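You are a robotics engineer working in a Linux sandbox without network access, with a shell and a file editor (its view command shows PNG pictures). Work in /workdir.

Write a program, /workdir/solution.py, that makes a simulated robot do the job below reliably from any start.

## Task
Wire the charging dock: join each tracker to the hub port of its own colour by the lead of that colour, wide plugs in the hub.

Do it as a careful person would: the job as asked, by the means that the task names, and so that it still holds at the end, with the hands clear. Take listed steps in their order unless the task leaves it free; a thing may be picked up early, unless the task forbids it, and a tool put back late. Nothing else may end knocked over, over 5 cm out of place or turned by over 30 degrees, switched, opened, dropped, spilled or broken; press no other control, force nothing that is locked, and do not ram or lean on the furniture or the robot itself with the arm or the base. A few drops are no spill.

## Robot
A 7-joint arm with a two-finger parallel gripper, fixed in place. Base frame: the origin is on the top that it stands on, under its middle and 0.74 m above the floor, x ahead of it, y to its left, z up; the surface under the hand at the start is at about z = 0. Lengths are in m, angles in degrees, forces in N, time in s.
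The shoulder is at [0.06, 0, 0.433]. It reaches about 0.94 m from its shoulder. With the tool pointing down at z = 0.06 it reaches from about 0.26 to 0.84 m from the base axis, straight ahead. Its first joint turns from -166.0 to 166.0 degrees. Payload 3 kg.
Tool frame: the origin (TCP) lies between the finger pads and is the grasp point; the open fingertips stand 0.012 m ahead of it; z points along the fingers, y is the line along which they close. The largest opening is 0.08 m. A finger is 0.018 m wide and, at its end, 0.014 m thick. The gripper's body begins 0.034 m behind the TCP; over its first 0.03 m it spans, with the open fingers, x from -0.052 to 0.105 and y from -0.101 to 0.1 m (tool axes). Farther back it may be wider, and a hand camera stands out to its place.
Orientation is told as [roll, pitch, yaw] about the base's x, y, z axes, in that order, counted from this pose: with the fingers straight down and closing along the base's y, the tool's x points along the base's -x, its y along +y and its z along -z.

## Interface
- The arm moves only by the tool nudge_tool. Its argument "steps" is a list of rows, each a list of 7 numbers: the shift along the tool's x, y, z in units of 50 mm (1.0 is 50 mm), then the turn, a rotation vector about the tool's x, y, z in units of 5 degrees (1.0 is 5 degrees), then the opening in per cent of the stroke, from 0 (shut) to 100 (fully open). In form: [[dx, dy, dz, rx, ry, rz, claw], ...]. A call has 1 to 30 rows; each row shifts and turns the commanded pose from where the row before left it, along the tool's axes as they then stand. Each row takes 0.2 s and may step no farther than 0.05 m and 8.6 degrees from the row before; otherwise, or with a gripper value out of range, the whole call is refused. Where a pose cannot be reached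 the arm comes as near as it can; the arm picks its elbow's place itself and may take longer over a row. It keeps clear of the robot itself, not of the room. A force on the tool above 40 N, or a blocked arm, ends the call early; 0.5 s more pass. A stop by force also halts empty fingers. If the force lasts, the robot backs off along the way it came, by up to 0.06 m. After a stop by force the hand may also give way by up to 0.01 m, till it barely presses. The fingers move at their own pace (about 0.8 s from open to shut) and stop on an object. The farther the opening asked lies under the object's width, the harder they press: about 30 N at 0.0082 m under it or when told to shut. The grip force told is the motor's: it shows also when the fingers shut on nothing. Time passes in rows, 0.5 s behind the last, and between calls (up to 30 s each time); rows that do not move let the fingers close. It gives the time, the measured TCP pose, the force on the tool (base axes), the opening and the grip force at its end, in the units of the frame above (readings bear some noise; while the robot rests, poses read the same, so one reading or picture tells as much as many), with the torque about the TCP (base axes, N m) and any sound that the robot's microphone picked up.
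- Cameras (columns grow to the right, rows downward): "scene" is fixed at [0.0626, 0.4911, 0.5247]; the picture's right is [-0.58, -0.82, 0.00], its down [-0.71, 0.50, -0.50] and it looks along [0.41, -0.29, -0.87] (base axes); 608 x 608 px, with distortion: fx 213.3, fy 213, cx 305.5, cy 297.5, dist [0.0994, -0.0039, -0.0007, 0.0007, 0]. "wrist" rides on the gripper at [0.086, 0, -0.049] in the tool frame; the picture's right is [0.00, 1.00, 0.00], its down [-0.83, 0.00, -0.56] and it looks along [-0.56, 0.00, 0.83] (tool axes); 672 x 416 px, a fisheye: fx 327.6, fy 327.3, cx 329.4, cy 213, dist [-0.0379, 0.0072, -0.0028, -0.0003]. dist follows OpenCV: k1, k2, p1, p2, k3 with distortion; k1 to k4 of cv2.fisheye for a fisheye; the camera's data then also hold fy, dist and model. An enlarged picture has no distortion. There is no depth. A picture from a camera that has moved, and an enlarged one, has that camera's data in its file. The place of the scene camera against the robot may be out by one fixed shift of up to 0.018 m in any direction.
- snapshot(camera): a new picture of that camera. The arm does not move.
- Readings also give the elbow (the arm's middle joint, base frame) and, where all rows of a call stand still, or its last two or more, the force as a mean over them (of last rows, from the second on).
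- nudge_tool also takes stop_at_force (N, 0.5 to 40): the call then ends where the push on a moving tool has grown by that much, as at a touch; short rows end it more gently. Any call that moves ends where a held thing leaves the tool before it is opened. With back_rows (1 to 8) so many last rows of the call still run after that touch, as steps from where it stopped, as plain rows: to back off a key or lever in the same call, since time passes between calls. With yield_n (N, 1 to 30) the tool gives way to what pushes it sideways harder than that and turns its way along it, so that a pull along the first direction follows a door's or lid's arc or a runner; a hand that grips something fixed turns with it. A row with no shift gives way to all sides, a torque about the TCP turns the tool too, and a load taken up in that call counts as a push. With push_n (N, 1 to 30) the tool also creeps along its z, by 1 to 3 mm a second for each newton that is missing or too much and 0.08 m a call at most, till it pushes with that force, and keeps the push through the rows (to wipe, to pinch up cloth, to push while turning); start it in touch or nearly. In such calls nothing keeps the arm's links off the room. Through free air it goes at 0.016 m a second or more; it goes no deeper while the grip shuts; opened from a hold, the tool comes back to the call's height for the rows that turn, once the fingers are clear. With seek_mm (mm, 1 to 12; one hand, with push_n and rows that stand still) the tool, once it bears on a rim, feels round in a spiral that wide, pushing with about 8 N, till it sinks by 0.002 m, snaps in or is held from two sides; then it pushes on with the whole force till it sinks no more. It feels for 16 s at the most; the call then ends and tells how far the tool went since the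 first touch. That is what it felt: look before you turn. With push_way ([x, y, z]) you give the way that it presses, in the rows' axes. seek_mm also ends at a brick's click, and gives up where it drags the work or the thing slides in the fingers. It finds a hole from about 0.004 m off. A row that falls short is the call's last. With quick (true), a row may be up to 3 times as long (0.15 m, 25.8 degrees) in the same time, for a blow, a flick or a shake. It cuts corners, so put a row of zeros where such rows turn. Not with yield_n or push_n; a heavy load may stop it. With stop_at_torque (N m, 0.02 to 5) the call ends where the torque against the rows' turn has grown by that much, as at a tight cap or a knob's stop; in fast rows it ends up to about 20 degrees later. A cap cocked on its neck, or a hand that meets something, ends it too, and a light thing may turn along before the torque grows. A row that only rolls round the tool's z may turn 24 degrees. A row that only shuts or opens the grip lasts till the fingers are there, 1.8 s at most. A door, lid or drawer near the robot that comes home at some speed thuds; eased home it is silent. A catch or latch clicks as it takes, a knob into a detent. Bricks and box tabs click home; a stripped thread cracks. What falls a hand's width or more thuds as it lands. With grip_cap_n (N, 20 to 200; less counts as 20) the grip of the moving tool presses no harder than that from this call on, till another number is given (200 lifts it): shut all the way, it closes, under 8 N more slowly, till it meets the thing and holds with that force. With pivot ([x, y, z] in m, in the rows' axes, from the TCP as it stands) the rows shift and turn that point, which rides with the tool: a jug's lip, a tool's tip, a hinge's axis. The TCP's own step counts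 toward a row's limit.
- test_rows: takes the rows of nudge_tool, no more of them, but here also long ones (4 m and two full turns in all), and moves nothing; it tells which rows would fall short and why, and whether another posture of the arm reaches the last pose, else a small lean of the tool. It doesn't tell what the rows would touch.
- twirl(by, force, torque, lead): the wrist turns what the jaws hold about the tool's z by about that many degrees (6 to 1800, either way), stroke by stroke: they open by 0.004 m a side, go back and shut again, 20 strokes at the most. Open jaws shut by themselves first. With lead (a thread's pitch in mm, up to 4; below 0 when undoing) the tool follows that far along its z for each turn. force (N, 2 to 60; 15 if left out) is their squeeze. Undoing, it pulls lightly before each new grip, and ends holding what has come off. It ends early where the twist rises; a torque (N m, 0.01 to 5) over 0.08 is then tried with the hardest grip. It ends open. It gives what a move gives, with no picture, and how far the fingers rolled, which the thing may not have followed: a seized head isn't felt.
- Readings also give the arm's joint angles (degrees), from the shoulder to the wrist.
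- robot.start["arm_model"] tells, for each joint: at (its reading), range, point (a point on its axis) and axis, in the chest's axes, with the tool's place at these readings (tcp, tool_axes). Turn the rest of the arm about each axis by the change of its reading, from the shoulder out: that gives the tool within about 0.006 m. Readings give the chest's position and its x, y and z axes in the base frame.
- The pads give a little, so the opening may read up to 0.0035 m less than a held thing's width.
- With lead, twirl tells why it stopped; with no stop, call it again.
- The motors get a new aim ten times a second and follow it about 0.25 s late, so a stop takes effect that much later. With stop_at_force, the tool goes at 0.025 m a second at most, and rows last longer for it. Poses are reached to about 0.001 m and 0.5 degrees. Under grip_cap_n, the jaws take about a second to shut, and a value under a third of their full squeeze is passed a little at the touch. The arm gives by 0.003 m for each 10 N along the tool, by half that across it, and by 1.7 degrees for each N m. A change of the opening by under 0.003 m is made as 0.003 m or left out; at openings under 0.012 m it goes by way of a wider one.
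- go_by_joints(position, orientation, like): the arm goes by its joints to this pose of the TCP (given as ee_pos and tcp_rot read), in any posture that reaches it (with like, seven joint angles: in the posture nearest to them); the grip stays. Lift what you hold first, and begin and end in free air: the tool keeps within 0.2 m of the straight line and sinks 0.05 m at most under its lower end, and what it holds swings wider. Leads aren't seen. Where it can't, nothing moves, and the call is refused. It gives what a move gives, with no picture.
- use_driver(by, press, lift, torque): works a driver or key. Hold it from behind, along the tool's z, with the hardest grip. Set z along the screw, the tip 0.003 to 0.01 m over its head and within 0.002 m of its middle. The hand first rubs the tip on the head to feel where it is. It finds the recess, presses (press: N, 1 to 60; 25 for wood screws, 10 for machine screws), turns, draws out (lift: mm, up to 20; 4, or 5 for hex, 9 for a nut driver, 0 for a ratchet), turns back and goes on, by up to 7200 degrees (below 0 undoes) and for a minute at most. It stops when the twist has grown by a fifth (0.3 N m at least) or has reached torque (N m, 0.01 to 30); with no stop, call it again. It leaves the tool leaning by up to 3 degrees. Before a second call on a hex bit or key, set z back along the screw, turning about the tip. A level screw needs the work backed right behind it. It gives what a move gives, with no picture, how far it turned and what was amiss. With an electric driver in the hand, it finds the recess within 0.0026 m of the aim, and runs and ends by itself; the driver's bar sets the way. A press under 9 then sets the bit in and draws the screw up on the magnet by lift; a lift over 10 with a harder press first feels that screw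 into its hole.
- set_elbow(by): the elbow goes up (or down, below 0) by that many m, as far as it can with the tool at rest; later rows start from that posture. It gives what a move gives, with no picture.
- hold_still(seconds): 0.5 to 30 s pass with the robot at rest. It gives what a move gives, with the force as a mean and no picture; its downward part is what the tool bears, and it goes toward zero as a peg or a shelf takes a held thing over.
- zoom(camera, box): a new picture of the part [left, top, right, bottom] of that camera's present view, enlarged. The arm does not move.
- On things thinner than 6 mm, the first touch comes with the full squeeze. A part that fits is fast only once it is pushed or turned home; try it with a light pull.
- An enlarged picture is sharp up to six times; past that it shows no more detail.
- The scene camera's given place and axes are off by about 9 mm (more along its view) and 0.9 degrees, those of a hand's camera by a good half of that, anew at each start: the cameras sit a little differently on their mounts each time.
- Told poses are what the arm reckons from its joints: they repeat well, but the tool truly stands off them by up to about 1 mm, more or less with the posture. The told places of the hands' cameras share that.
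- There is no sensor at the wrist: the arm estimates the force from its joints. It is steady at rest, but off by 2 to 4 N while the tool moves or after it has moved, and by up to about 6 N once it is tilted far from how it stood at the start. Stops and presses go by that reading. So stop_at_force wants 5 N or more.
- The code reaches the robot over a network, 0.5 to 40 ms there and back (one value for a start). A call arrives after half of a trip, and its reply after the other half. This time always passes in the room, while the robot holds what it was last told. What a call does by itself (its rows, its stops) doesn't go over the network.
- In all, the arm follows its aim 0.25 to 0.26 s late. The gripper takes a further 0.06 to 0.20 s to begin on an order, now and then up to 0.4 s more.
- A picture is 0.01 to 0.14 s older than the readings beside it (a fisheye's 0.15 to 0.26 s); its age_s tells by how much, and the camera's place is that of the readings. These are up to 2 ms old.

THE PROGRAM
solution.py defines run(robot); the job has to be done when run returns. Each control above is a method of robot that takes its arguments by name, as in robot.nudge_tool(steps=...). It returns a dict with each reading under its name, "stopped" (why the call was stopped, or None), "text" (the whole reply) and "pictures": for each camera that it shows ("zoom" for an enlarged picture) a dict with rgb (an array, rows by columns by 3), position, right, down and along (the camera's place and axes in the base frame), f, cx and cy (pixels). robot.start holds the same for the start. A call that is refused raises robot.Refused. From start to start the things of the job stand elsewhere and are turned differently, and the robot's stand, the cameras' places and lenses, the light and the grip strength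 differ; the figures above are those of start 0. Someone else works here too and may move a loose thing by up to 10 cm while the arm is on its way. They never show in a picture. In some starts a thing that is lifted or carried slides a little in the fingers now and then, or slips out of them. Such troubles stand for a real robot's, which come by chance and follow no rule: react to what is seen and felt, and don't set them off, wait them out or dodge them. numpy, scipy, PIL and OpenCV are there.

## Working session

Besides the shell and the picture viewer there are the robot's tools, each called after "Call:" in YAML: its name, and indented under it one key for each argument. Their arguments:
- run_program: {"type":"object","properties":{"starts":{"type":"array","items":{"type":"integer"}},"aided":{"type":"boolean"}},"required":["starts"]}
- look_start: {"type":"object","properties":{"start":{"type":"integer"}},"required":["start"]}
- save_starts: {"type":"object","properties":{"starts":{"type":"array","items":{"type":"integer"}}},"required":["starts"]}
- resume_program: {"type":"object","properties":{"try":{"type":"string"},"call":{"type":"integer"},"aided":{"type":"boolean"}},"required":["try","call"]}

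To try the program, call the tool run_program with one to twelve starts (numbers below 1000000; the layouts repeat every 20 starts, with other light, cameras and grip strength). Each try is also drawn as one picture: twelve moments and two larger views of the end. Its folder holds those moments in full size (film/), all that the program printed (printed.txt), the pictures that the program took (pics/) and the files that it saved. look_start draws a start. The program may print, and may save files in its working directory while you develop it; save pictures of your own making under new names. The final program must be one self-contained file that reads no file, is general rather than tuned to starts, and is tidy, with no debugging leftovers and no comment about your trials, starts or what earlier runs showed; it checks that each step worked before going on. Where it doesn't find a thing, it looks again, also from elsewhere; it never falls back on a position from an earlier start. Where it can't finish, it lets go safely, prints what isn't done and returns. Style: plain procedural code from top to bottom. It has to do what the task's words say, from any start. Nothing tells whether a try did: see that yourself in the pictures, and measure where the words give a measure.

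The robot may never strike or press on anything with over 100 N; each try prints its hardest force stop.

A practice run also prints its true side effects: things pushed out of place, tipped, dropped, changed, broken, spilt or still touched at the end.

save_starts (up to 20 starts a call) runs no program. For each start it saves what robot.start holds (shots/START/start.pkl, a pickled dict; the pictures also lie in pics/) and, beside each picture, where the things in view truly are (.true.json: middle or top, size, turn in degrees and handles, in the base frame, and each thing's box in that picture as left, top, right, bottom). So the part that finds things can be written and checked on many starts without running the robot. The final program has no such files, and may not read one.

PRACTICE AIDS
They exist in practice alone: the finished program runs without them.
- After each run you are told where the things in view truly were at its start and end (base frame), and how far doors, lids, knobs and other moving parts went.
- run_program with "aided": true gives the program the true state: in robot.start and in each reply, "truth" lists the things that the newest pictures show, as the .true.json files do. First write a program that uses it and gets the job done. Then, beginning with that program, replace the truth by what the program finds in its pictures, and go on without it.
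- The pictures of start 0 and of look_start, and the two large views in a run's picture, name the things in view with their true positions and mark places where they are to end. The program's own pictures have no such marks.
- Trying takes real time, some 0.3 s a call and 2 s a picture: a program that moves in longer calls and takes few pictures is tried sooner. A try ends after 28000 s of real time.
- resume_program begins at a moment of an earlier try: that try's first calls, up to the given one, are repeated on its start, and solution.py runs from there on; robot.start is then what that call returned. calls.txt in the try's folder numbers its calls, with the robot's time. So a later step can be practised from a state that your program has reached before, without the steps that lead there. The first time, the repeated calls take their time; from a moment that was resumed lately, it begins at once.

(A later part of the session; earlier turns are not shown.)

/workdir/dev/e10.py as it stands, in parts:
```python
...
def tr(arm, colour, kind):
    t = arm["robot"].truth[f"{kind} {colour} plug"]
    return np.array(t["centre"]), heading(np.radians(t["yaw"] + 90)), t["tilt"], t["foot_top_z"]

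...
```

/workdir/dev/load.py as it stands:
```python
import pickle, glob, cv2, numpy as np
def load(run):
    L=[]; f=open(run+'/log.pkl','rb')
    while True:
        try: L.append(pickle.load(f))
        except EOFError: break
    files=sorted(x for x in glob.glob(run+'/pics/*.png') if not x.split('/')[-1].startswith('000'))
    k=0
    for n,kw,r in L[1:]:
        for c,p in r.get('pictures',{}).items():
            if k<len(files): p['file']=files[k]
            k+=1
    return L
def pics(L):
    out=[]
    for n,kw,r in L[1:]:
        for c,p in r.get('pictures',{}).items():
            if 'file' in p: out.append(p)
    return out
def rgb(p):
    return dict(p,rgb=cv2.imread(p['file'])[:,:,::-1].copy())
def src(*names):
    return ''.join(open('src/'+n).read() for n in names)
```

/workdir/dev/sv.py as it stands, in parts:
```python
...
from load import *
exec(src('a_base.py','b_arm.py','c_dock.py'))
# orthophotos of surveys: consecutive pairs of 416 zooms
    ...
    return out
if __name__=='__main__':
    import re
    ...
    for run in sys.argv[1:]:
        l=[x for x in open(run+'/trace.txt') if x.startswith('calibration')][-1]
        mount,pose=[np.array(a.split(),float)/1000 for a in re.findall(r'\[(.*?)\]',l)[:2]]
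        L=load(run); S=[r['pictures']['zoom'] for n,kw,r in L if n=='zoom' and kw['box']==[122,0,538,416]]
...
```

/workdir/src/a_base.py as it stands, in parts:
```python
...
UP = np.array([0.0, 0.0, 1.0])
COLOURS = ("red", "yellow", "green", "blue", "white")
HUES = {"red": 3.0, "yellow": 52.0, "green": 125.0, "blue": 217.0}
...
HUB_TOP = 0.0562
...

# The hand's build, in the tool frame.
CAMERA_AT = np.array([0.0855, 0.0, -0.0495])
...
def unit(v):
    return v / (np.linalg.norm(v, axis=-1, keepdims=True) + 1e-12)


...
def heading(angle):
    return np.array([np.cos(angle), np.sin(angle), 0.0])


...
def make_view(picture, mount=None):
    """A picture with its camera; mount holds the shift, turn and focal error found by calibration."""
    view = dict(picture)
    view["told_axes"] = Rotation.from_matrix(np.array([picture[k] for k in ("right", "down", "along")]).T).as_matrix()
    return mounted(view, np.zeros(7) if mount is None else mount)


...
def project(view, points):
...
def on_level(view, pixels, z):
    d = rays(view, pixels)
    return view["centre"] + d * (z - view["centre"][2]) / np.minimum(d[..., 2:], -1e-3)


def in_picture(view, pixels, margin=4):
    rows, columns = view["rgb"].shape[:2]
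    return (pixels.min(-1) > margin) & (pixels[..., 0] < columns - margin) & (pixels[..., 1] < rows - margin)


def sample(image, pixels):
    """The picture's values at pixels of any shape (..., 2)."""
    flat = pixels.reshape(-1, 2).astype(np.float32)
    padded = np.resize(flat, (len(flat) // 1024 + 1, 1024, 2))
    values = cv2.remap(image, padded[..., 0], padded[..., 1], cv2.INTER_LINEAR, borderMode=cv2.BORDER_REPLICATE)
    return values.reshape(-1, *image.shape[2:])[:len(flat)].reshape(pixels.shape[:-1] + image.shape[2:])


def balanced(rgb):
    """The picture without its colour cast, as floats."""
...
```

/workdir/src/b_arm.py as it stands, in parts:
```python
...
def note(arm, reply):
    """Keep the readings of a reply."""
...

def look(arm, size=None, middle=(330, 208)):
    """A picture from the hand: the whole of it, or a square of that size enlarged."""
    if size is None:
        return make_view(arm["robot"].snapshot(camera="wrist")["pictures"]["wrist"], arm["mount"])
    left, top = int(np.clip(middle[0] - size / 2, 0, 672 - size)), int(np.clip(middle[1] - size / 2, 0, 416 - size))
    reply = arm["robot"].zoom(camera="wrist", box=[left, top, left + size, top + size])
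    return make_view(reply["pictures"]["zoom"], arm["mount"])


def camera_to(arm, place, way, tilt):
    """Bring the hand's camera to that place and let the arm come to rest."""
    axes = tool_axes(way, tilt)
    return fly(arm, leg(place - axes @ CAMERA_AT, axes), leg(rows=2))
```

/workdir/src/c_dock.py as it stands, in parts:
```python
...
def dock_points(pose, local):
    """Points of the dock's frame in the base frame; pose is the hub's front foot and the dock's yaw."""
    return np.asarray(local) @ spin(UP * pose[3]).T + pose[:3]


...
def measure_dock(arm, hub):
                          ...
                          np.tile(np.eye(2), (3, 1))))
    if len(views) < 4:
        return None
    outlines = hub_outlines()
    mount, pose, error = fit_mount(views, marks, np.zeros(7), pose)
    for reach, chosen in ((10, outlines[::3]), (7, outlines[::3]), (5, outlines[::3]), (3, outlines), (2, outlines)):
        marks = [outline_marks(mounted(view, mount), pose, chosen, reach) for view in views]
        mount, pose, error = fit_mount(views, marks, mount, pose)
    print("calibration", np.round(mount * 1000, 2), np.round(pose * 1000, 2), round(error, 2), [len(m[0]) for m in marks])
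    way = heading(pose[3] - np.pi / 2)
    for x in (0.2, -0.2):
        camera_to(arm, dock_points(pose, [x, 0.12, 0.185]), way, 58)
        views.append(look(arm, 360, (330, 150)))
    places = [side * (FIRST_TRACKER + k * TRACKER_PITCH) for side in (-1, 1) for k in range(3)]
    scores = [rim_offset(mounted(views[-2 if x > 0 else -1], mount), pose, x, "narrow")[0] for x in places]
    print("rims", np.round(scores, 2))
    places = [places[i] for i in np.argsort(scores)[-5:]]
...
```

View /workdir/dev/a.png

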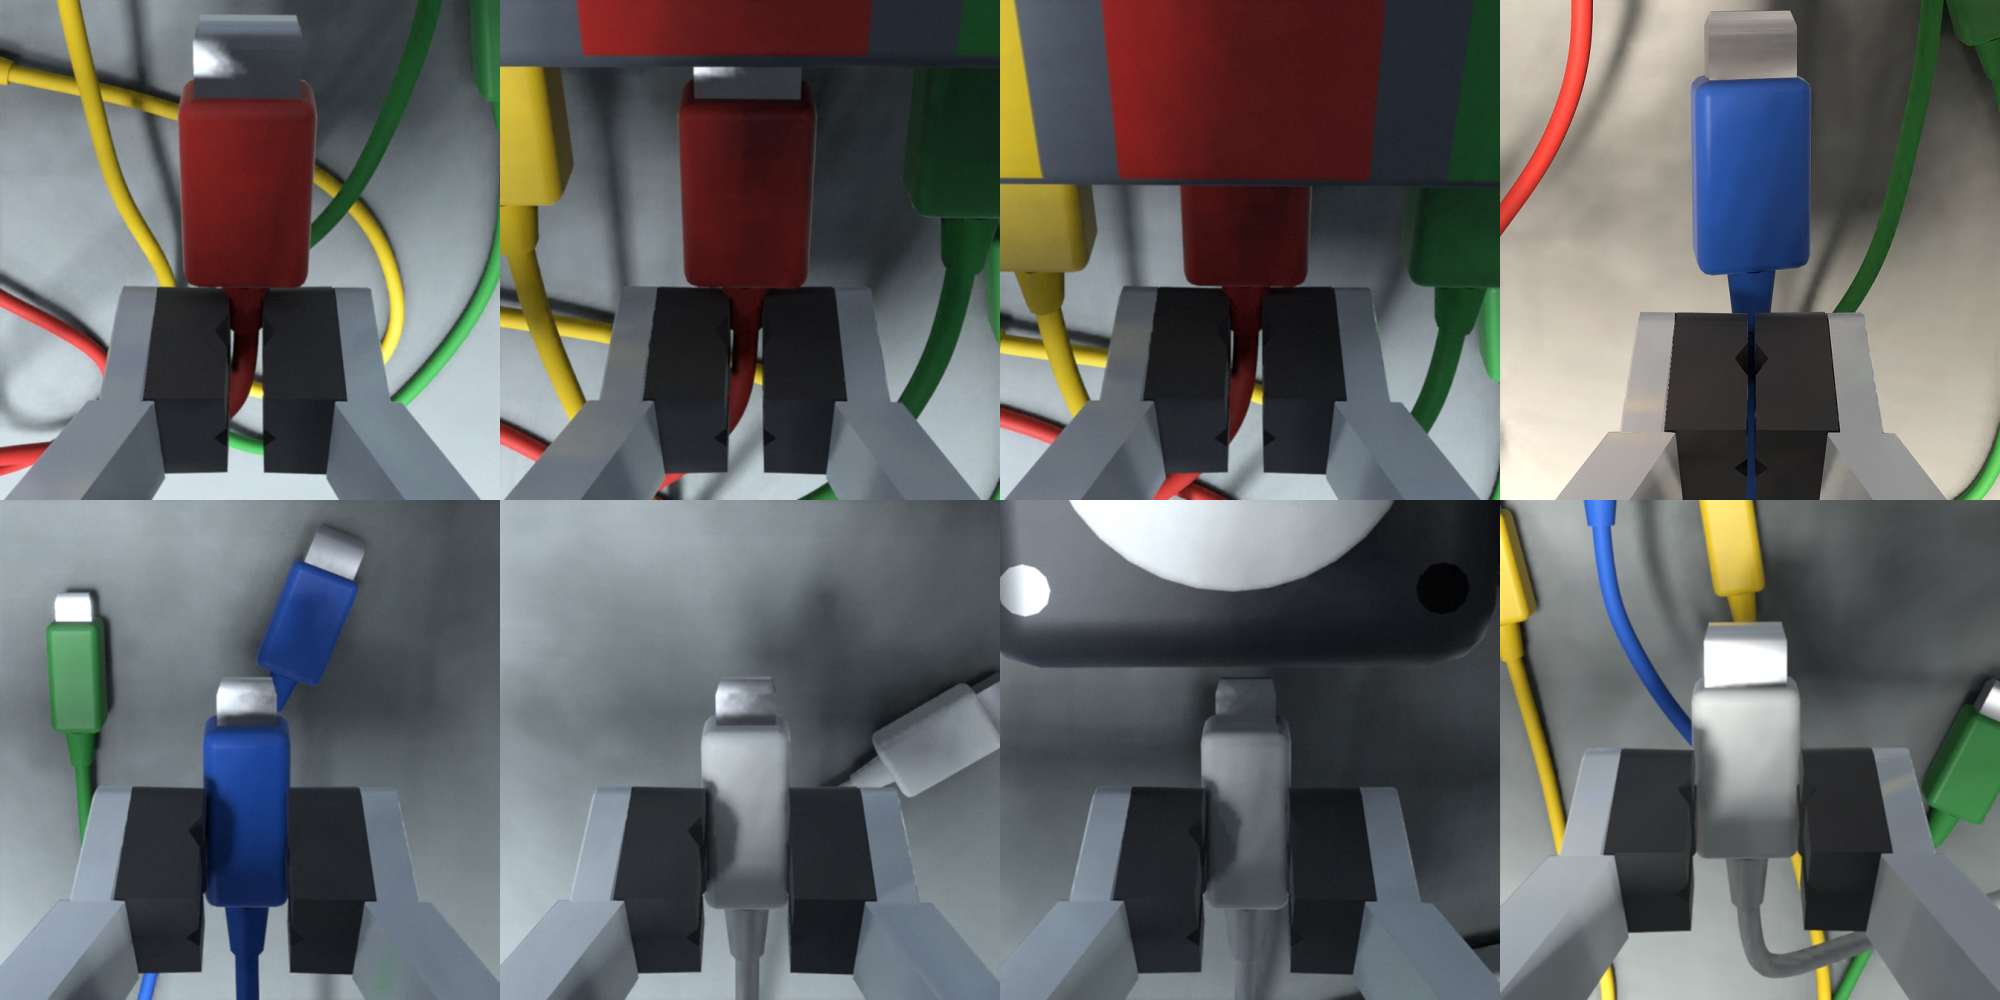

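```bash
cd /workdir && python3 - <<'E'
import json,glob,numpy as np
seen=set()
for s in range(20):
    T={}
    for f in glob.glob(f'shots/{s}/pics/*.true.json'):
        t=json.load(open(f))
        for x in (t if isinstance(t,list) else t.get('things',t)): T[x['name']]=x
    for n in T:
        if 'plug' not in n and 'lead' not in n and n not in seen: seen.add(n); print(T[n])
    if 'cooler' not in T: print(s,'no cooler'); continue
    c=T['cooler']['centre']; hx,fy=c[0]+0.433,c[1]-0.172
    print(s,'%.3f %.3f'%(hx,fy),' '.join('%s%s(%d,%d,%d)'%(k[0],c[0].upper(),(T[n]['centre'][0]-hx)*1000,(T[n]['centre'][1]-fy)*1000,(T[n]['yaw']%360-180)) for c in ('white','blue','green','yellow','red') for k in ('narrow','wide') for n in [f'{k} {c} plug'] if n in T))
E
```

```text
0 no cooler
1 no cooler
2 no cooler
{'name': 'cooler', 'centre': [-0.108, 0.393, 0.053], 'size': [0.091, 0.086, 0.106], 'yaw': 180.0, 'tilt': 0, 'foot_top_z': [0.0, 0.106], 'box': [399, 255, 433, 287]}
3 0.325 0.221 nW(-305,80,16) wW(-247,96,16) nB(-192,103,-18) wB(-136,84,-18) nG(-81,44,2) wG(-21,44,2) nY(32,20,4) wY(92,22,4) nR(148,95,-29) wR(201,64,-29)
4 no cooler
5 no cooler
6 no cooler
7 0.375 0.271 nW(-230,42,-15) wW(-172,25,-15) nB(-160,91,17) wB(-101,108,17) nG(-52,78,-1) wG(7,76,-1) nY(48,57,-1) wY(108,54,2) nR(151,29,33) wR(195,72,28)
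8 0.275 0.221 nW(-285,42,21) wW(-228,62,21) nB(-177,125,-17) wB(-120,106,-17) nG(36,38,3) wG(96,40,3) nY(-37,122,-5) wY(21,115,-5) nR(84,142,10) wR(143,150,10)
9 no cooler
10 no cooler
11 0.374 0.271 nW(-308,40,13) wW(-249,52,13) nB(-170,45,26) wB(-115,71,26) nG(34,47,2) wG(94,48,2) nY(-29,143,16) wY(29,159,16) nR(183,92,4) wR(243,95,4)
12 no cooler
13 0.375 0.271 nW(-264,133,-26) wW(-211,104,-26) nB(-158,85,5) wB(-99,91,9) nG(13,41,16) wG(71,56,16) nY(-27,169,-24) wY(25,137,-24) nR(77,132,16) wR(134,149,16)
14 no cooler
15 0.325 0.271 nW(-279,132,-26) wW(-225,104,-26) nB(-152,47,5) wB(-92,52,5) nG(-40,50,-11) wG(18,37,-13) nY(81,20,14) wY(140,35,16) nR(184,62,13) wR(242,73,13)
16 no cooler
17 no cooler
18 no cooler
19 no cooler
```

```bash
cd /workdir && cat > src/d_plugs.py <<'E'


# ---------------------------------------------------------------- seeing plugs

def plug_frames(poses):
    """For poses (x, y, z, yaw, pitch) of a plug's body: its axes toward the tip, to the side and up, as rows."""
    cy, sy, cp, sp = np.cos(poses[..., 3]), np.sin(poses[..., 3]), np.cos(poses[..., 4]), np.sin(poses[..., 4])
    return np.stack([np.stack(row, -1) for row in ((cp * cy, cp * sy, sp), (-sy, cy, 0 * cy), (-sp * cy, -sp * sy, cp))], -2)


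def plug_outline(kind, toward):
    """Points on the outline of a plug's body and collar, seen from that direction, and their outward normals."""
    half, top = np.array(BODY[kind]) / 2 - [0, 0.0008]
    points, normals = [], []
    for side in (-1, 1):
        level = -top if side * toward[1] > 0.1 else top
        points += [(a, side * half, level) for a in np.linspace(-0.011, 0.011, 7)]
        points += [(a, side * (0.0035 + (a + 0.013) / 9), 0) for a in (-0.016, -0.018, -0.020)]
        normals += [(0, side, 0)] * 10
        points += [(-0.013, side * (half - b), -top if toward[0] < -0.1 else top) for b in (0.0011, 0.0014, 0.0018)]
        points += [(0.013, side * b * half, 0.002 if toward[0] > 0.1 else top) for b in (0.15, 0.4, 0.6)]
        normals += [(-1, 0, 0)] * 3 + [(1, 0, 0)] * 3
    return np.array(points), np.array(normals, float)


def plug_scores(view, evidence, kind, poses, gap, either_way=False):
    """How well the picture shows a plug at each pose, from 0 to 1, by probes that gap inside and outside it."""
    frames = plug_frames(poses)
    toward = np.einsum("nij,nj->ni", frames, unit(view["centre"] - poses[:, :3]))
    facing = (toward[:, :2] > 0.1).astype(int) - (toward[:, :2] < -0.1) + 1
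    points, normals = OUTLINES[kind]
    points = points[facing[:, 0], facing[:, 1]]
    probes = np.concatenate([points - normals * gap, points + normals * gap], 1)
    inner, outer = np.split(sample(evidence, project(view, probes @ frames + poses[:, None, :3])), 2, 1)
    contrast = np.abs(inner - outer) if either_way else inner - outer
    return np.tanh(1.5 * np.maximum(contrast, -0.2)).mean(1) / np.tanh(1.5)


def fit_plug(view, evidence, kind, pose, spread, gaps, stiffness=0.0, either_way=False):
    """The best pose near the given one, by random search in a shrinking cloud: (score, pose)."""
    random = np.random.default_rng(0)
    first, free = pose, np.asarray(spread, float)
    scale = view["focal"] / np.linalg.norm(view["centre"] - pose[:3])
    spread = np.diag(free ** 2)
    for gap in gaps:
        soft = cv2.GaussianBlur(evidence, (0, 0), max(0.5, 0.6 * gap * scale))
        for _ in range(2):
            poses = random.multivariate_normal(pose, spread, 200, method="eigh")
            scores = plug_scores(view, soft, kind, poses, gap, either_way)
            best = np.argsort(stiffness * (((poses - first) / (free + 1e-9)) ** 2).sum(1) - scores)[:20]
            pose, spread = poses[best].mean(0), 0.3 * spread + np.cov(poses[best].T)
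    return float(plug_scores(view, evidence, kind, pose[None], 0.0008, either_way)[0]), pose


def lead_evidence(view):
    """For each colour a picture that is 0 on the bench and 1 or more on a lead of that colour."""
    image = cv2.GaussianBlur(balanced(view["rgb"]), (0, 0), 0.7)
    hue, strength, value = cv2.split(cv2.cvtColor(image, cv2.COLOR_RGB2HSV))
    coloured = np.clip((strength - 0.12) / 0.2, 0, 1) * np.clip((strength * value - 5) / 8, 0, 1)
    evidence = {name: coloured * (np.abs((hue - own + 180) % 360 - 180) < 25) for name, own in HUES.items()}
    light = np.log(image.min(2) + 8)
    small = cv2.resize(np.where(coloured > 0.2, 9, light).astype(np.float32), None, fx=0.25, fy=0.25, interpolation=cv2.INTER_AREA)
    size = int(0.026 * view["focal"] / view["centre"][2] / 4) | 1
    bench = cv2.morphologyEx(small, cv2.MORPH_OPEN, cv2.getStructuringElement(cv2.MORPH_ELLIPSE, (size, size)))
    bench = cv2.resize(bench, light.shape[::-1])
    evidence["white"] = np.clip((light - bench) / 0.16, 0, 4) * (1 - coloured)
    evidence["light"] = light / 0.16
    return evidence


def hide(view, image, corners):
    """Blank the part of a picture that a convex body with these corners covers."""
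    pixels = np.clip(project(view, np.asarray(corners)), -8000, 8000).astype(np.int32)
    cv2.fillConvexPoly(image, cv2.convexHull(pixels), 0)


def box_corners(xs, ys, zs):
    return np.array(list(itertools.product(xs, ys, zs)), float)


def find_plugs(view, evidence, dock, colour):
    """The loose plugs of one colour that a picture from above shows, best first: (score, kind, pose)."""
    loose = evidence[colour].copy()
    hide(view, loose, dock_points(dock["pose"], box_corners((-0.30, 0.30), (-0.08, 0.001), (0, HUB_TOP))))
    for kind in ("wide", "narrow"):
        if (colour, kind) in dock["seated"]:
            x = dock["ports"][colour, kind]
            hide(view, loose, dock_points(dock["pose"], box_corners((x - 0.009, x + 0.009), (0, 0.032), (0.030, 0.038))))
    scale = view["focal"] / view["centre"][2]
    depth = cv2.distanceTransform((loose > 0.6).astype(np.uint8), cv2.DIST_L2, 3) / scale
    soft = cv2.GaussianBlur(loose, (0, 0), 0.0012 * scale)
    turns, shifts = (g.ravel() for g in np.meshgrid(np.radians(np.arange(0, 360, 10)), np.arange(-3, 4) * 0.003))
    found = []
    for _ in range(9 if colour == "white" else 4):
        row, column = np.unravel_index(depth.argmax(), depth.shape)
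        if depth[row, column] < 0.0036:
            break
        cv2.circle(depth, (int(column), int(row)), int(0.016 * scale), 0, -1)
        x, y, _ = on_level(view, [column, row], 0.007)
        poses = np.c_[x + shifts * np.cos(turns), y + shifts * np.sin(turns), 0 * turns + LYING_Z, turns, 0 * turns]
        fits = []
        for kind in BODY:
            scores = plug_scores(view, soft, kind, poses, 0.002)
            if scores.max() > 0.25:
                fits.append((*fit_plug(view, loose, kind, poses[scores.argmax()], [0.0015, 0.0015, 0, 0.08, 0], (0.0012, 0.0006)), kind))
        if fits:
            score, pose, kind = max(fits, key=lambda fit: fit[0])
            found.append((score, kind, pose))
    found.sort(key=lambda plug: -plug[0])
    return [plug for i, plug in enumerate(found)
            if all(np.linalg.norm(plug[2][:2] - other[2][:2]) > 0.010 for other in found[:i])]


OUTLINES = {kind: (np.array([[plug_outline(kind, (a, b))[0] for b in (-1, 0, 1)] for a in (-1, 0, 1)]),
                   plug_outline(kind, UP)[1]) for kind in BODY}
E
python3 - <<'E'
s=open('/workdir/src/a_base.py').read()
s=s.replace('''# The hand's build''','''# The plugs' build: the body's width and thickness (edge: a plug that stands on its side), and the tip's lead on its middle.
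BODY = {"wide": (0.016, 0.009), "narrow": (0.012, 0.009), "edge": (0.009, 0.012)}
TIP = {"wide": 0.023, "narrow": 0.020}
LYING_Z = 0.0045

# The hand's build''')
open('/workdir/src/a_base.py','w').write(s)
E
cat > dev/t5.py <<'E'
import sys,re,time; sys.path.insert(0,'dev')
from load import *
exec(src('a_base.py','b_arm.py','c_dock.py','d_plugs.py'))
def calib(run):
    l=[x for x in open(run+'/trace.txt') if x.startswith('calibration')][-1]
    return [np.array(a.split(),float)/1000 for a in re.findall(r'\[(.*?)\]',l)[:2]]
PORTS={('green','wide'):-0.058,('red','wide'):-0.029,('yellow','wide'):0,('white','wide'):0.029,('blue','wide'):0.058,('green','narrow'):-0.262,('white','narrow'):-0.19,('blue','narrow'):-0.118,('red','narrow'):0.118,('yellow','narrow'):0.19}
def draw(v,im,kind,pose,col):
    W=BODY[kind][0]/2; q=np.array([[-.013,-W,.0045],[.013,-W,.0045],[.02,0,0.0045],[.013,W,.0045],[-.013,W,.0045]])@plug_frames(pose)+pose[:3]
    cv2.polylines(im,[(project(v,q)*16).astype(np.int32)],True,col,1,cv2.LINE_AA,4)
if __name__=='__main__':
  bad=[]; stats=[]; T=[]
  for run in sys.argv[1:]:
    mount,pose=calib(run)
    for n,kw,r in load(run):
        if n!='zoom' or kw['box'] not in ([122,0,538,416],[180,20,480,320]): continue
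        v=make_view(rgb(r['pictures']['zoom']),mount); tr={t['name']:t for t in r['truth'] if 'plug' in t['name']}
        dock={'pose':pose,'ports':PORTS,'seated':{(k.split()[1],k.split()[0]) for k,t in tr.items() if t['centre'][2]>0.025}}
        t0=time.time(); ev=lead_evidence(v); im=v['rgb'][:,:,::-1].copy(); wrong=False; t1=time.time()
        for c in COLOURS:
            F=find_plugs(v,ev,dock,c); used=set()
            for k in ('wide','narrow'):
                t=tr.get(f'{k} {c} plug')
                if not t or t['centre'][2]>0.025: continue
                d=heading(np.radians(t['yaw']+90)); b=np.array(t['centre'])+d*(-0.0005 if k=='wide' else 0.001)*-1*-1
                px=project(v,b)
                if not in_picture(v,px,45) or px[1]>520: continue
                m=[i for i,f in enumerate(F) if np.linalg.norm(f[2][:2]-b[:2])<0.008]
                off=np.degrees(np.arctan2(np.linalg.norm((b-v['centre'])[:2]),v['centre'][2]))
                if not m: stats.append((c,k,0,0,0,0,0,off)); wrong=True; cv2.circle(im,tuple(px.astype(int)),25,(0,0,255),2); continue
                s,kk,p=F[m[0]]; used.add(m[0]); e=(p[:3]-b); da=(np.degrees(p[3])-t['yaw']-90+180)%360-180
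                stats.append((c,k,s,kk==k,e@d*1000,e@np.cross(UP,d)*1000,da,off))
                if kk!=k or abs(da)>8 or s<0.55: wrong=True; cv2.circle(im,tuple(px.astype(int)),25,(0,0,255),2)
            for i,(s,kk,p) in enumerate(F):
                if s>0.4:
                    draw(v,im,kk,p,(255,0,255)); cv2.putText(im,'%s%s%.2f'%(c[0],kk[0],s),tuple((project(v,p[:3])+[12,0]).astype(int)),0,0.55,(0,0,0),2)
                px=project(v,p[:3])
                if i not in used and s>0.5 and not any(np.linalg.norm(np.array(t['centre'][:2])-p[:2])<0.012 and c in k for k,t in tr.items()): wrong=True; cv2.circle(im,tuple(px.astype(int)),25,(255,0,0),2)
        T.append((t1-t0,time.time()-t1))
        if wrong: bad.append(im)
  print('time',np.mean(T,0),'pics',len(T),'bad',len(bad))
  for c in COLOURS:
    S=np.array([s[2:] for s in stats if s[0]==c],float); g=S[(S[:,0]>0)&(abs(S[:,4])<20)]
    print(c,len(S),'missed',(S[:,0]==0).sum(),'kindbad',((S[:,0]>0)&(S[:,1]==0)).sum(),'flip',(abs(S[:,4])>=20).sum(),'score pct',np.percentile(g[:,0],[2,10,50]).round(2),'err mean',g[:,2:5].mean(0).round(2),'sd',g[:,2:5].std(0).round(2))
  bad=[cv2.resize(b,(500,500),interpolation=cv2.INTER_AREA) for b in bad[::max(1,len(bad)//12)][:12]]; bad+=[np.zeros((500,500,3),np.uint8)]*(-len(bad)%4)
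  if bad: cv2.imwrite('dev/a.png',np.vstack([np.hstack(bad[i:i+4]) for i in range(0,len(bad),4)]))
E
python3 dev/t5.py runs/011_start0 runs/011_start4 runs/011_start5
```

```text
time [0.11123384 1.11392311] pics 66 bad 65
red 44 missed 1 kindbad 6 flip 0 score pct [0.53 0.6  0.8 ] err mean [ 0.68 -0.26  0.41] sd [0.98 0.93 3.44]
yellow 59 missed 1 kindbad 11 flip 0 score pct [0.51 0.57 0.64] err mean [ 0.86 -0.1  -0.65] sd [1.28 0.74 2.22]
green 39 missed 1 kindbad 0 flip 0 score pct [0.68 0.75 0.86] err mean [ 0.3  -0.18  0.19] sd [0.7  0.81 0.86]
blue 48 missed 5 kindbad 9 flip 2 score pct [0.48 0.55 0.72] err mean [0.22 0.05 2.8 ] sd [1.22 1.68 5.5 ]
white 44 missed 2 kindbad 7 flip 4 score pct [0.84 0.95 1.07] err mean [ 0.79 -0.07 -0.13] sd [1.1  0.73 0.81]
```

View /workdir/dev/a.png

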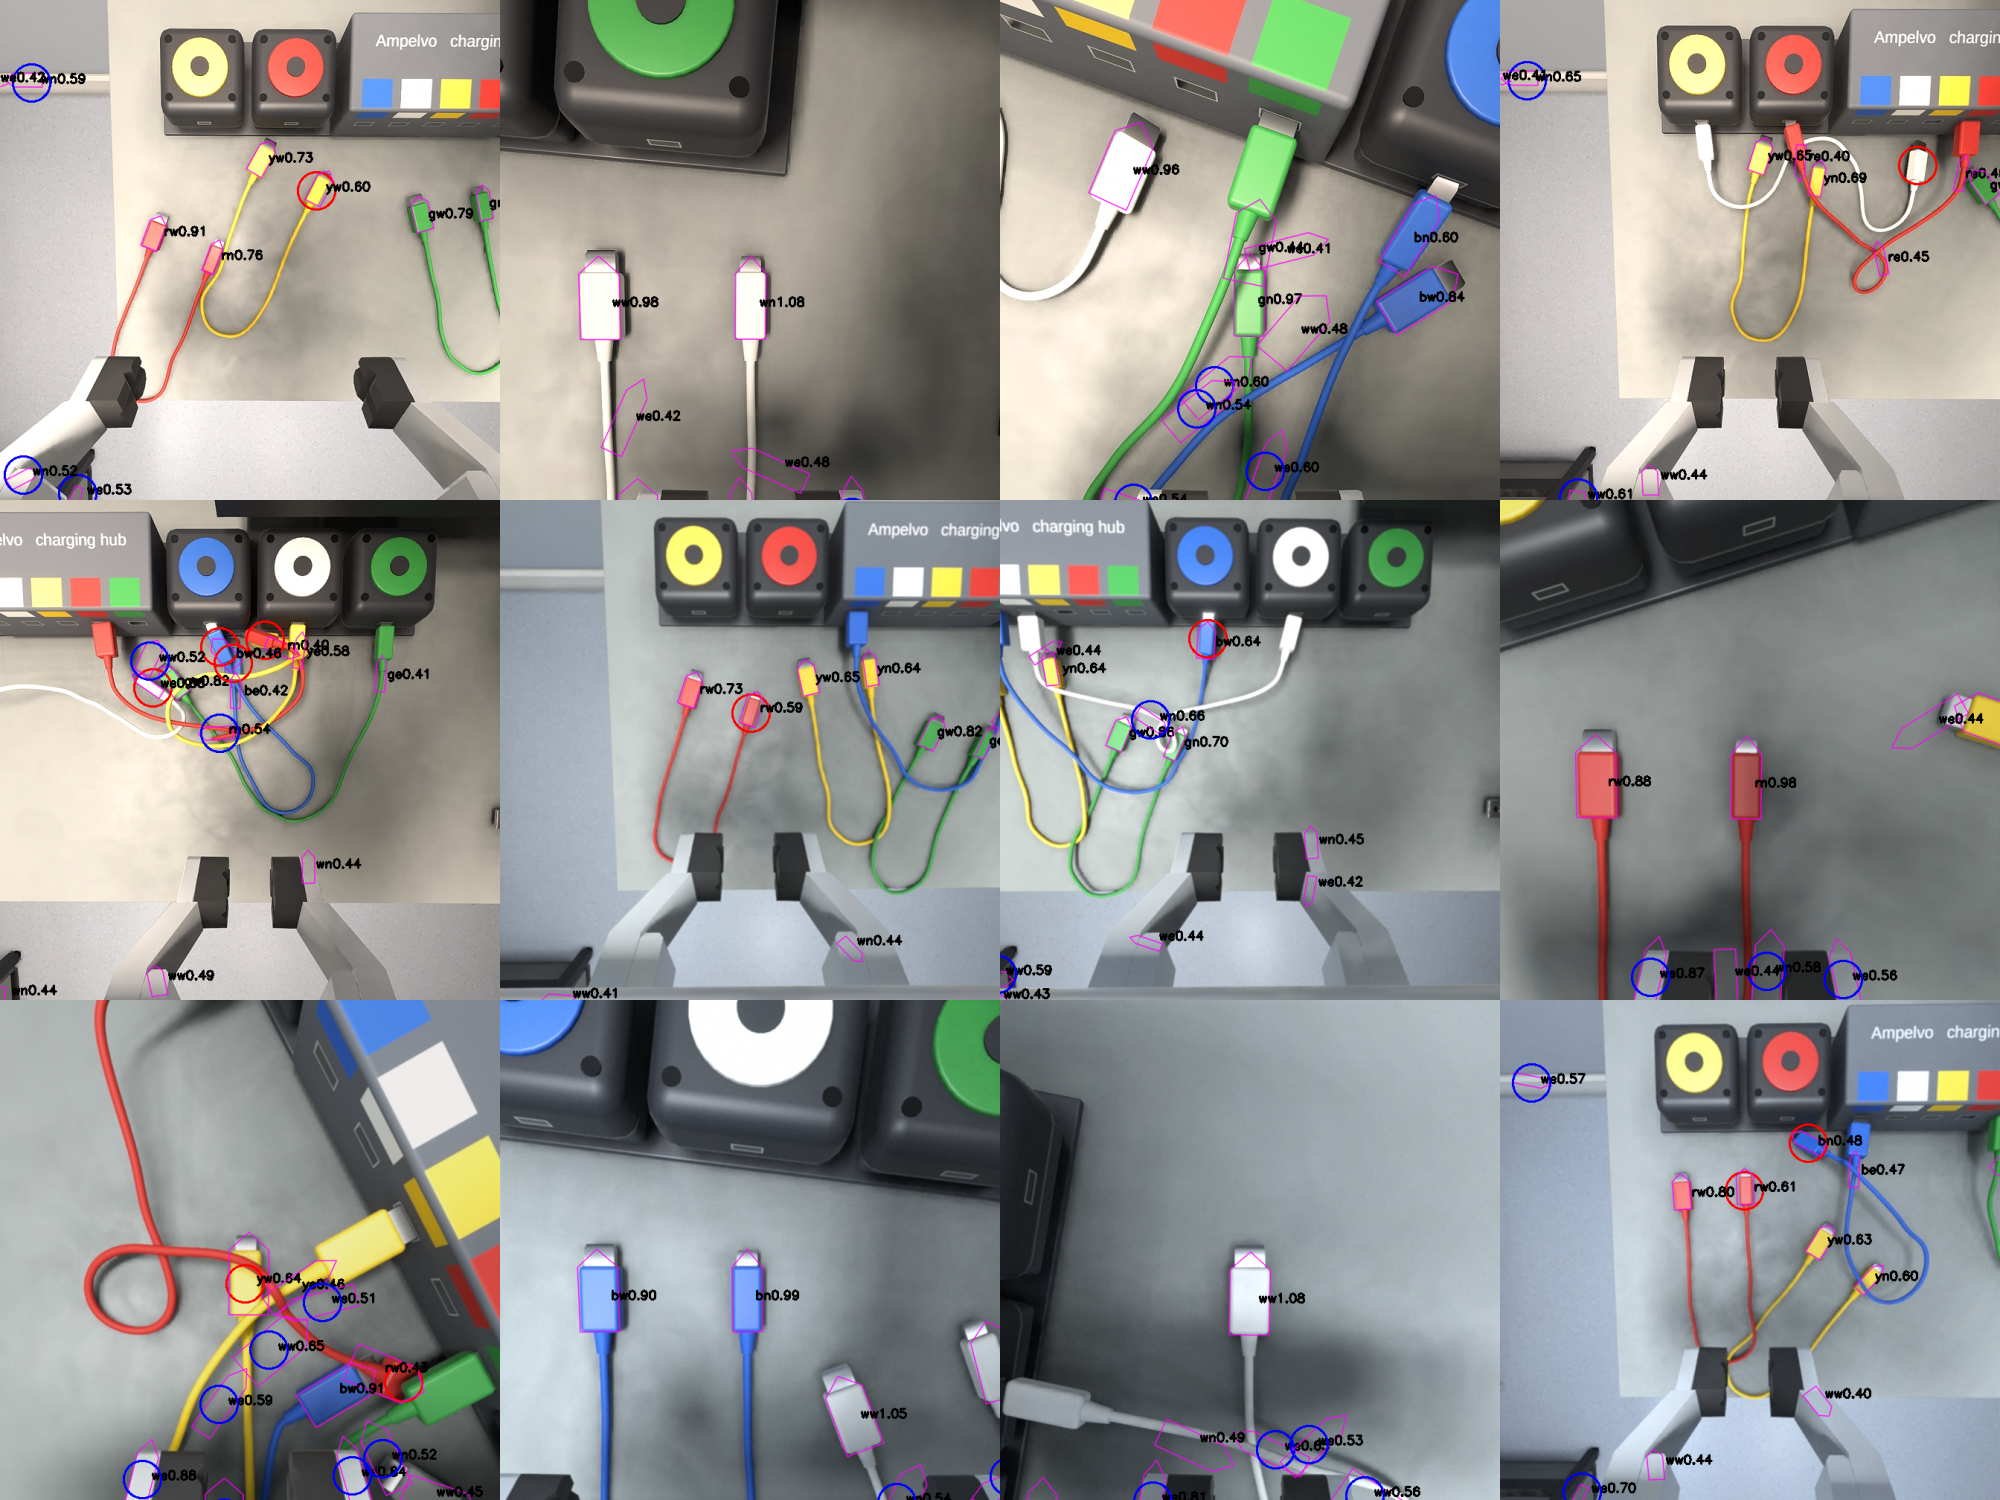

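```bash
cd /workdir && python3 - <<'E'
s=open('src/d_plugs.py').read()
old=s[s.index('def plug_scores'):s.index('OUTLINES = {')]
s=s.replace(old,'''def plug_scores(view, evidence, kind, poses, gap, either_way=False):
    """How well the picture shows a plug at each pose, up to 1, by probes that gap inside and outside its outline."""
    frames = plug_frames(poses)
    toward = np.einsum("nij,nj->ni", frames, unit(view["centre"] - poses[:, :3]))
    facing = (toward[:, :2] > 0.1).astype(int) - (toward[:, :2] < -0.1) + 1
    points, normals = OUTLINES[kind]
    points = points[facing[:, 0], facing[:, 1]]
    probes = np.concatenate([points - normals * gap, points + normals * gap], 1)
    inner, outer = np.split(sample(evidence, project(view, probes @ frames + poses[:, None, :3])), 2, 1)
    contrast = np.abs(inner - outer) if either_way else inner - outer
    return np.tanh(1.5 * np.maximum(contrast, -0.2)).mean(1) / np.tanh(1.5)


def softened(view, evidence, point, blur):
    """The part of the evidence round a point, blurred by that length, with the view that belongs to it."""
    scale = view["focal"] / ((point - view["centre"]) @ view["axes"][:, 2])
    shrink = max(1.0, blur * scale / 2)
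    half = int(0.04 * scale / shrink)
    corner = project(view, point) - half * shrink
    part = cv2.warpAffine(evidence, np.c_[np.eye(2) * shrink, corner], (2 * half, 2 * half),
                          flags=cv2.INTER_LINEAR | cv2.WARP_INVERSE_MAP, borderMode=cv2.BORDER_REPLICATE)
    part_view = dict(view, focal=view["focal"] / shrink, cx=(view["cx"] - corner[0]) / shrink, cy=(view["cy"] - corner[1]) / shrink)
    return part_view, cv2.GaussianBlur(part, (0, 0), max(0.3, blur * scale / shrink))


def fit_plug(view, evidence, kind, pose, spread, gaps, stiffness=0.0, either_way=False):
    """The best pose near the given one, by random search in a shrinking cloud: (score, pose)."""
    random = np.random.default_rng(0)
    first, free = pose, np.asarray(spread, float)
    spread = np.diag(free ** 2)
    for gap in gaps:
        soft = softened(view, evidence, pose[:3], 0.5 * gap)
        for _ in range(2):
            poses = random.multivariate_normal(pose, spread, 50 * np.count_nonzero(free), method="eigh")
            scores = plug_scores(*soft, kind, poses, gap, either_way)
            best = poses[np.argsort(stiffness * (((poses - first) / (free + 1e-9)) ** 2).sum(1) - scores)[:len(poses) // 10]]
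            pose, spread = best.mean(0), 0.3 * spread + np.cov(best.T)
    return float(plug_scores(view, evidence, kind, pose[None], 0.0008, either_way)[0]), pose


def lead_evidence(view, distance):
    """For each colour a picture that is 0 on the bench and about 1 on a lead of that colour at that distance."""
    scale = view["focal"] / distance
    image = cv2.GaussianBlur(balanced(view["rgb"]), (0, 0), 0.7)
    hue, strength, value = cv2.split(cv2.cvtColor(image, cv2.COLOR_RGB2HSV))
    strength = np.maximum(strength * np.clip(value / 40, 0, 1) - 0.08, 0)
    near = np.ones((int(0.0015 * scale) | 1,) * 2, np.uint8)
    coloured = strength / np.maximum(cv2.dilate(strength, near), 0.25)
    evidence = {name: coloured * (np.abs((hue - own + 180) % 360 - 180) < 25) for name, own in HUES.items()}
    light = np.log(image.min(2) + 8)
    size = max(8, int(len(light) / scale / 0.002))
    small, taken = (cv2.resize(a, (size, size), interpolation=cv2.INTER_AREA) for a in (light, coloured))
    bench = np.maximum(cv2.morphologyEx(small + 9 * (taken > 0.1).astype(np.float32), cv2.MORPH_OPEN, np.ones((13, 13), np.uint8)),
                       cv2.medianBlur((small * 40).astype(np.uint8), 21) / np.float32(40))
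    above = np.maximum(light - cv2.resize(bench, light.shape[::-1]) - 0.03, 0) * (strength < 0.1)
    evidence["white"] = above / np.maximum(cv2.dilate(above, near), 0.13)
    evidence["light"] = light / 0.2
    return evidence


def hide(view, image, corners):
    """Blank the part of a picture that a convex body with these corners covers."""
    pixels = np.clip(project(view, np.asarray(corners)), -8000, 8000).astype(np.int32)
    cv2.fillConvexPoly(image, cv2.convexHull(pixels), 0)


def box_corners(xs, ys, zs):
    return np.array(list(itertools.product(xs, ys, zs)), float)


def bench_evidence(view, dock):
    """The evidence of a picture from above, without the dock and the hand."""
    evidence = lead_evidence(view, view["centre"][2])
    clear = np.ones_like(evidence["light"])
    hide(view, clear, dock_points(dock["pose"], box_corners((-0.30, 0.30), (-0.2, 0.001), (0, HUB_TOP))))
    hide(view, clear, box_corners((-0.05, 0.011), (-0.11, 0.11), (-0.03, 0.013)) @ view["tool_axes"].T + view["tool"])
    return dict({colour: evidence[colour] * clear for colour in COLOURS}, clear=clear)


def find_plugs(view, evidence, dock, colour):
    """The loose plugs of one colour that a picture from above shows, best first: (score, kind, pose)."""
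    loose = evidence[colour].copy()
    for kind in TIP:
        if (colour, kind) in dock["seated"]:
            x = dock["ports"][colour, kind]
            hide(view, loose, dock_points(dock["pose"], box_corners((x - 0.009, x + 0.009), (0, 0.032), (0.030, 0.038))))
    scale = view["focal"] / view["centre"][2]
    depth = cv2.distanceTransform((cv2.GaussianBlur(loose, (0, 0), 0.0006 * scale) > 0.5).astype(np.uint8), cv2.DIST_L2, 3) / scale
    turns, shifts = (g.ravel() for g in np.meshgrid(np.radians(np.arange(0, 360, 10)), np.arange(-3, 4) * 0.003))
    found = []
    for _ in range(10 if colour == "white" else 4):
        row, column = np.unravel_index(depth.argmax(), depth.shape)
        if depth[row, column] < 0.0034:
            break
        cv2.circle(depth, (int(column), int(row)), int(0.016 * scale), 0, -1)
        point = on_level(view, [column, row], 0.007)
        poses = np.c_[point[:2] + shifts[:, None] * np.c_[np.cos(turns), np.sin(turns)], 0 * turns + LYING_Z, turns, 0 * turns]
        soft = softened(view, loose, point, 0.001)
        fits = []
        for kind in BODY:
            scores = plug_scores(*soft, kind, poses, 0.002)
            if scores.max() > 0.4:
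                fits.append((*fit_plug(view, loose, kind, poses[scores.argmax()], [0.0015, 0.0015, 0, 0.08, 0], (0.0012, 0.0006)), kind))
        if fits:
            score, pose, kind = max(fits, key=lambda fit: fit[0])
            found.append((score, kind, pose))
    found.sort(key=lambda plug: -plug[0])
    return [plug for i, plug in enumerate(found)
            if all(np.linalg.norm(plug[2][:2] - other[2][:2]) > 0.010 for other in found[:i])]


''')
open('src/d_plugs.py','w').write(s)
s=open('src/b_arm.py').read()
old=s[s.index('def look('):s.index('def camera_to(')]
s=s.replace(old,'''def look(arm, size=None, middle=(330, 208)):
    """A picture from the hand: the whole of it, or a square of that size enlarged."""
    if size is None:
        picture = arm["robot"].snapshot(camera="wrist")["pictures"]["wrist"]
    else:
        left, top = int(np.clip(middle[0] - size / 2, 0, 672 - size)), int(np.clip(middle[1] - size / 2, 0, 416 - size))
        picture = arm["robot"].zoom(camera="wrist", box=[left, top, left + size, top + size])["pictures"]["zoom"]
    return dict(make_view(picture, arm["mount"]), tool=arm["pos"], tool_axes=arm["axes"])


''')
open('src/b_arm.py','w').write(s)
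s=open('dev/t5.py').read()
s=s.replace("""        if n!='zoom' or""","""        if 'ee_pos' in r: arm={}; note(arm,r)
        if n!='zoom' or""").replace("mount); tr=","mount); v['tool']=arm['pos']; v['tool_axes']=arm['axes']; tr=").replace("ev=lead_evidence(v)","ev=bench_evidence(v,dock)").replace("if i not in used and s>0.5 and","if i not in used and s>0.5 and abs(p[0]-pose[0])<0.33 and p[1]-pose[1]<0.25 and")
open('dev/t5.py','w').write(s)
E
python3 dev/t5.py runs/011_start0 runs/011_start4 runs/011_start5
cat > dev/t6.py <<'E'
import sys; sys.path.insert(0,'dev')
from t5 import *
np.set_printoptions(suppress=True,linewidth=170,precision=1)
for run in sys.argv[1:]:
    mount,pose=calib(run.replace('012','011'))
    prev=None
    for n,kw,r in load(run):
        if 'ee_pos' in r: arm={}; note(arm,r)
        if n!='zoom' or kw['box']!=[230,190,430,390] or arm['pos'][2]<0.06 or arm['width']<0.001: continue
        v=make_view(rgb(r['pictures']['zoom']),mount)
        t=min((t for t in r['truth'] if 'plug' in t['name']),key=lambda t:np.linalg.norm(np.array(t['centre'])-arm['pos']))
        if np.linalg.norm(np.array(t['centre'])-arm['pos'])>0.04: continue
        k,c,_=t['name'].split(); d=heading(np.radians(t['yaw']+90)); b=np.array(t['centre'])+d*(-0.0005 if k=='wide' else 0.001)
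        t0=time.time(); ev=lead_evidence(v,0.085)
        p0=np.r_[b+[0.0005,0.002,0.001],-np.pi/2,0]
        s,p=fit_plug(v,ev['light' if c=='white' else c],k,p0,[0.0015,0.004,0.003,0.05,0.1],(0.002,0.001,0.0005,0.0003),0.004,c=='white')
        print(run[-2:],c,k,'%.2f'%s,(p[:3]-b)*1000,'yaw %.1f'%((np.degrees(p[3])-t['yaw']-90+180)%360-180),'pitch %.1f true %d'%(np.degrees(p[4]),t['tilt']-90),'t %.2f'%(time.time()-t0))
E
python3 dev/t6.py runs/011_start0 runs/011_start4 runs/011_start5 runs/012_start0 runs/012_start4 runs/012_start5
```

```text
time [0.12078179 0.6177385 ] pics 66 bad 38
red 44 missed 1 kindbad 2 flip 1 score pct [0.54 0.67 0.73] err mean [ 0.72 -0.17  0.75] sd [1.09 0.86 3.09]
yellow 59 missed 1 kindbad 0 flip 0 score pct [0.5  0.53 0.64] err mean [ 0.68 -0.24 -0.14] sd [1.23 0.52 1.36]
green 39 missed 1 kindbad 0 flip 0 score pct [0.67 0.7  0.79] err mean [ 0.32 -0.15  0.19] sd [0.69 0.84 0.72]
blue 48 missed 4 kindbad 7 flip 3 score pct [0.51 0.57 0.73] err mean [0.27 0.07 2.93] sd [1.04 1.89 5.72]
white 44 missed 0 kindbad 23 flip 4 score pct [0.56 0.64 0.78] err mean [ 0.95  0.   -0.16] sd [1.31 1.01 1.19]
t0 blue narrow 0.83 [-0.3 -0.6 -1.5] yaw 0.1 pitch -7.5 true 0 t 0.16
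t0 white narrow 1.04 [-0.5 -0.5 -0.8] yaw 0.6 pitch -6.0 true 0 t 0.16
t0 white wide 1.04 [-0.   1.3 -2. ] yaw 2.9 pitch -11.6 true -10 t 0.15
t0 green wide 0.92 [-0.4  0.3 -3. ] yaw -0.3 pitch -5.9 true 0 t 0.11
t0 green narrow 0.94 [ 0.4 -0.9 -0.6] yaw 0.1 pitch -5.3 true 0 t 0.12
t0 red narrow 0.94 [-0.3  0.1 -1.4] yaw 0.2 pitch -6.2 true 0 t 0.13
t0 red wide 0.89 [-0.3  1.  -3. ] yaw 0.1 pitch -7.0 true 0 t 0.13
t0 yellow wide 0.92 [-0.4  0.7 -1.9] yaw -0.4 pitch -12.1 true -6 t 0.14
t0 yellow narrow 0.84 [-0.1 -2.   1.3] yaw -0.2 pitch -3.6 true 0 t 0.17
t4 blue narrow 0.92 [ 0.4 -1.   0.1] yaw 0.5 pitch -5.9 true 0 t 0.15
t4 blue wide 0.88 [-0.   0.6 -2.5] yaw 0.3 pitch -7.8 true 0 t 0.13
t4 white narrow 1.09 [ 1.3 -0.3 -0.8] yaw 0.8 pitch -4.4 true 0 t 0.14
t4 white wide 1.06 [ 0.4  0.5 -1.4] yaw 0.1 pitch -5.3 true 0 t 0.16
t4 green wide 0.90 [ 0.6  0.4 -2.4] yaw -0.1 pitch -6.9 true 0 t 0.13
t4 green narrow 0.35 [ 1.2  4.6 -2.4] yaw -0.9 pitch -0.8 true -2 t 0.17
t4 red narrow 0.95 [ 0.2 -1.1 -0.1] yaw -0.0 pitch -6.5 true 0 t 0.14
t4 red wide 0.86 [ 0.4  0.2 -2.4] yaw -0.1 pitch -7.8 true 0 t 0.15
t4 yellow wide 0.86 [ 0.5  0.2 -1.6] yaw -0.3 pitch -6.4 true 0 t 0.12
t5 blue narrow 0.91 [-1.   0.7 -0.8] yaw -0.2 pitch -5.8 true 0 t 0.13
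t5 blue wide 0.85 [-0.9  1.8 -3.2] yaw 0.1 pitch -5.9 true 0 t 0.17
t5 white narrow 1.10 [-0.6  0.9 -0.5] yaw 1.1 pitch -4.5 true 0 t 0.17
t5 green wide 0.89 [-0.6  1.7 -3.3] yaw 0.4 pitch -5.6 true 0 t 0.17
t5 green narrow 0.90 [ 0.1  0.1 -0.5] yaw 0.5 pitch -5.5 true 0 t 0.16
t5 red narrow 0.92 [-0.4  0.3 -0.8] yaw -0.0 pitch -5.6 true 0 t 0.17
t5 red wide 0.88 [-0.   2.7 -3.9] yaw 0.2 pitch -6.4 true 0 t 0.17
t5 yellow wide 0.94 [-0.6  0.7 -1.6] yaw -0.1 pitch -3.5 true 0 t 0.15
t5 yellow narrow 0.94 [-1.   0.9 -1.1] yaw 0.1 pitch -4.9 true 0 t 0.16
t0 green wide 0.89 [ 0.   0.9 -2.6] yaw 0.3 pitch -5.9 true 0 t 0.14
t0 red wide 0.87 [ 0.3  0.9 -2.3] yaw -0.1 pitch -3.4 true 0 t 0.16
t0 blue wide 0.97 [ 0.1 -1.4  0.8] yaw 1.6 pitch -8.8 true -7 t 0.17
t4 green wide 0.93 [-0.2  0.3 -2.3] yaw -0.3 pitch -7.0 true 0 t 0.15
t4 yellow wide 0.91 [ 0.5  1.7 -2.8] yaw 0.0 pitch -6.4 true 0 t 0.17
t4 red wide 0.94 [ 1.1  0.3 -1.3] yaw 0.2 pitch -5.5 true 0 t 0.16
t5 green wide 0.91 [-0.2  2.1 -3.6] yaw 0.0 pitch -7.0 true 0 t 0.16
t5 yellow wide 0.88 [ 0.2  3.  -2.7] yaw 0.0 pitch 0.3 true 4 t 0.17
t5 red wide 0.91 [-1.1  1.7 -1.3] yaw -0.1 pitch -4.9 true 0 t 0.16
```

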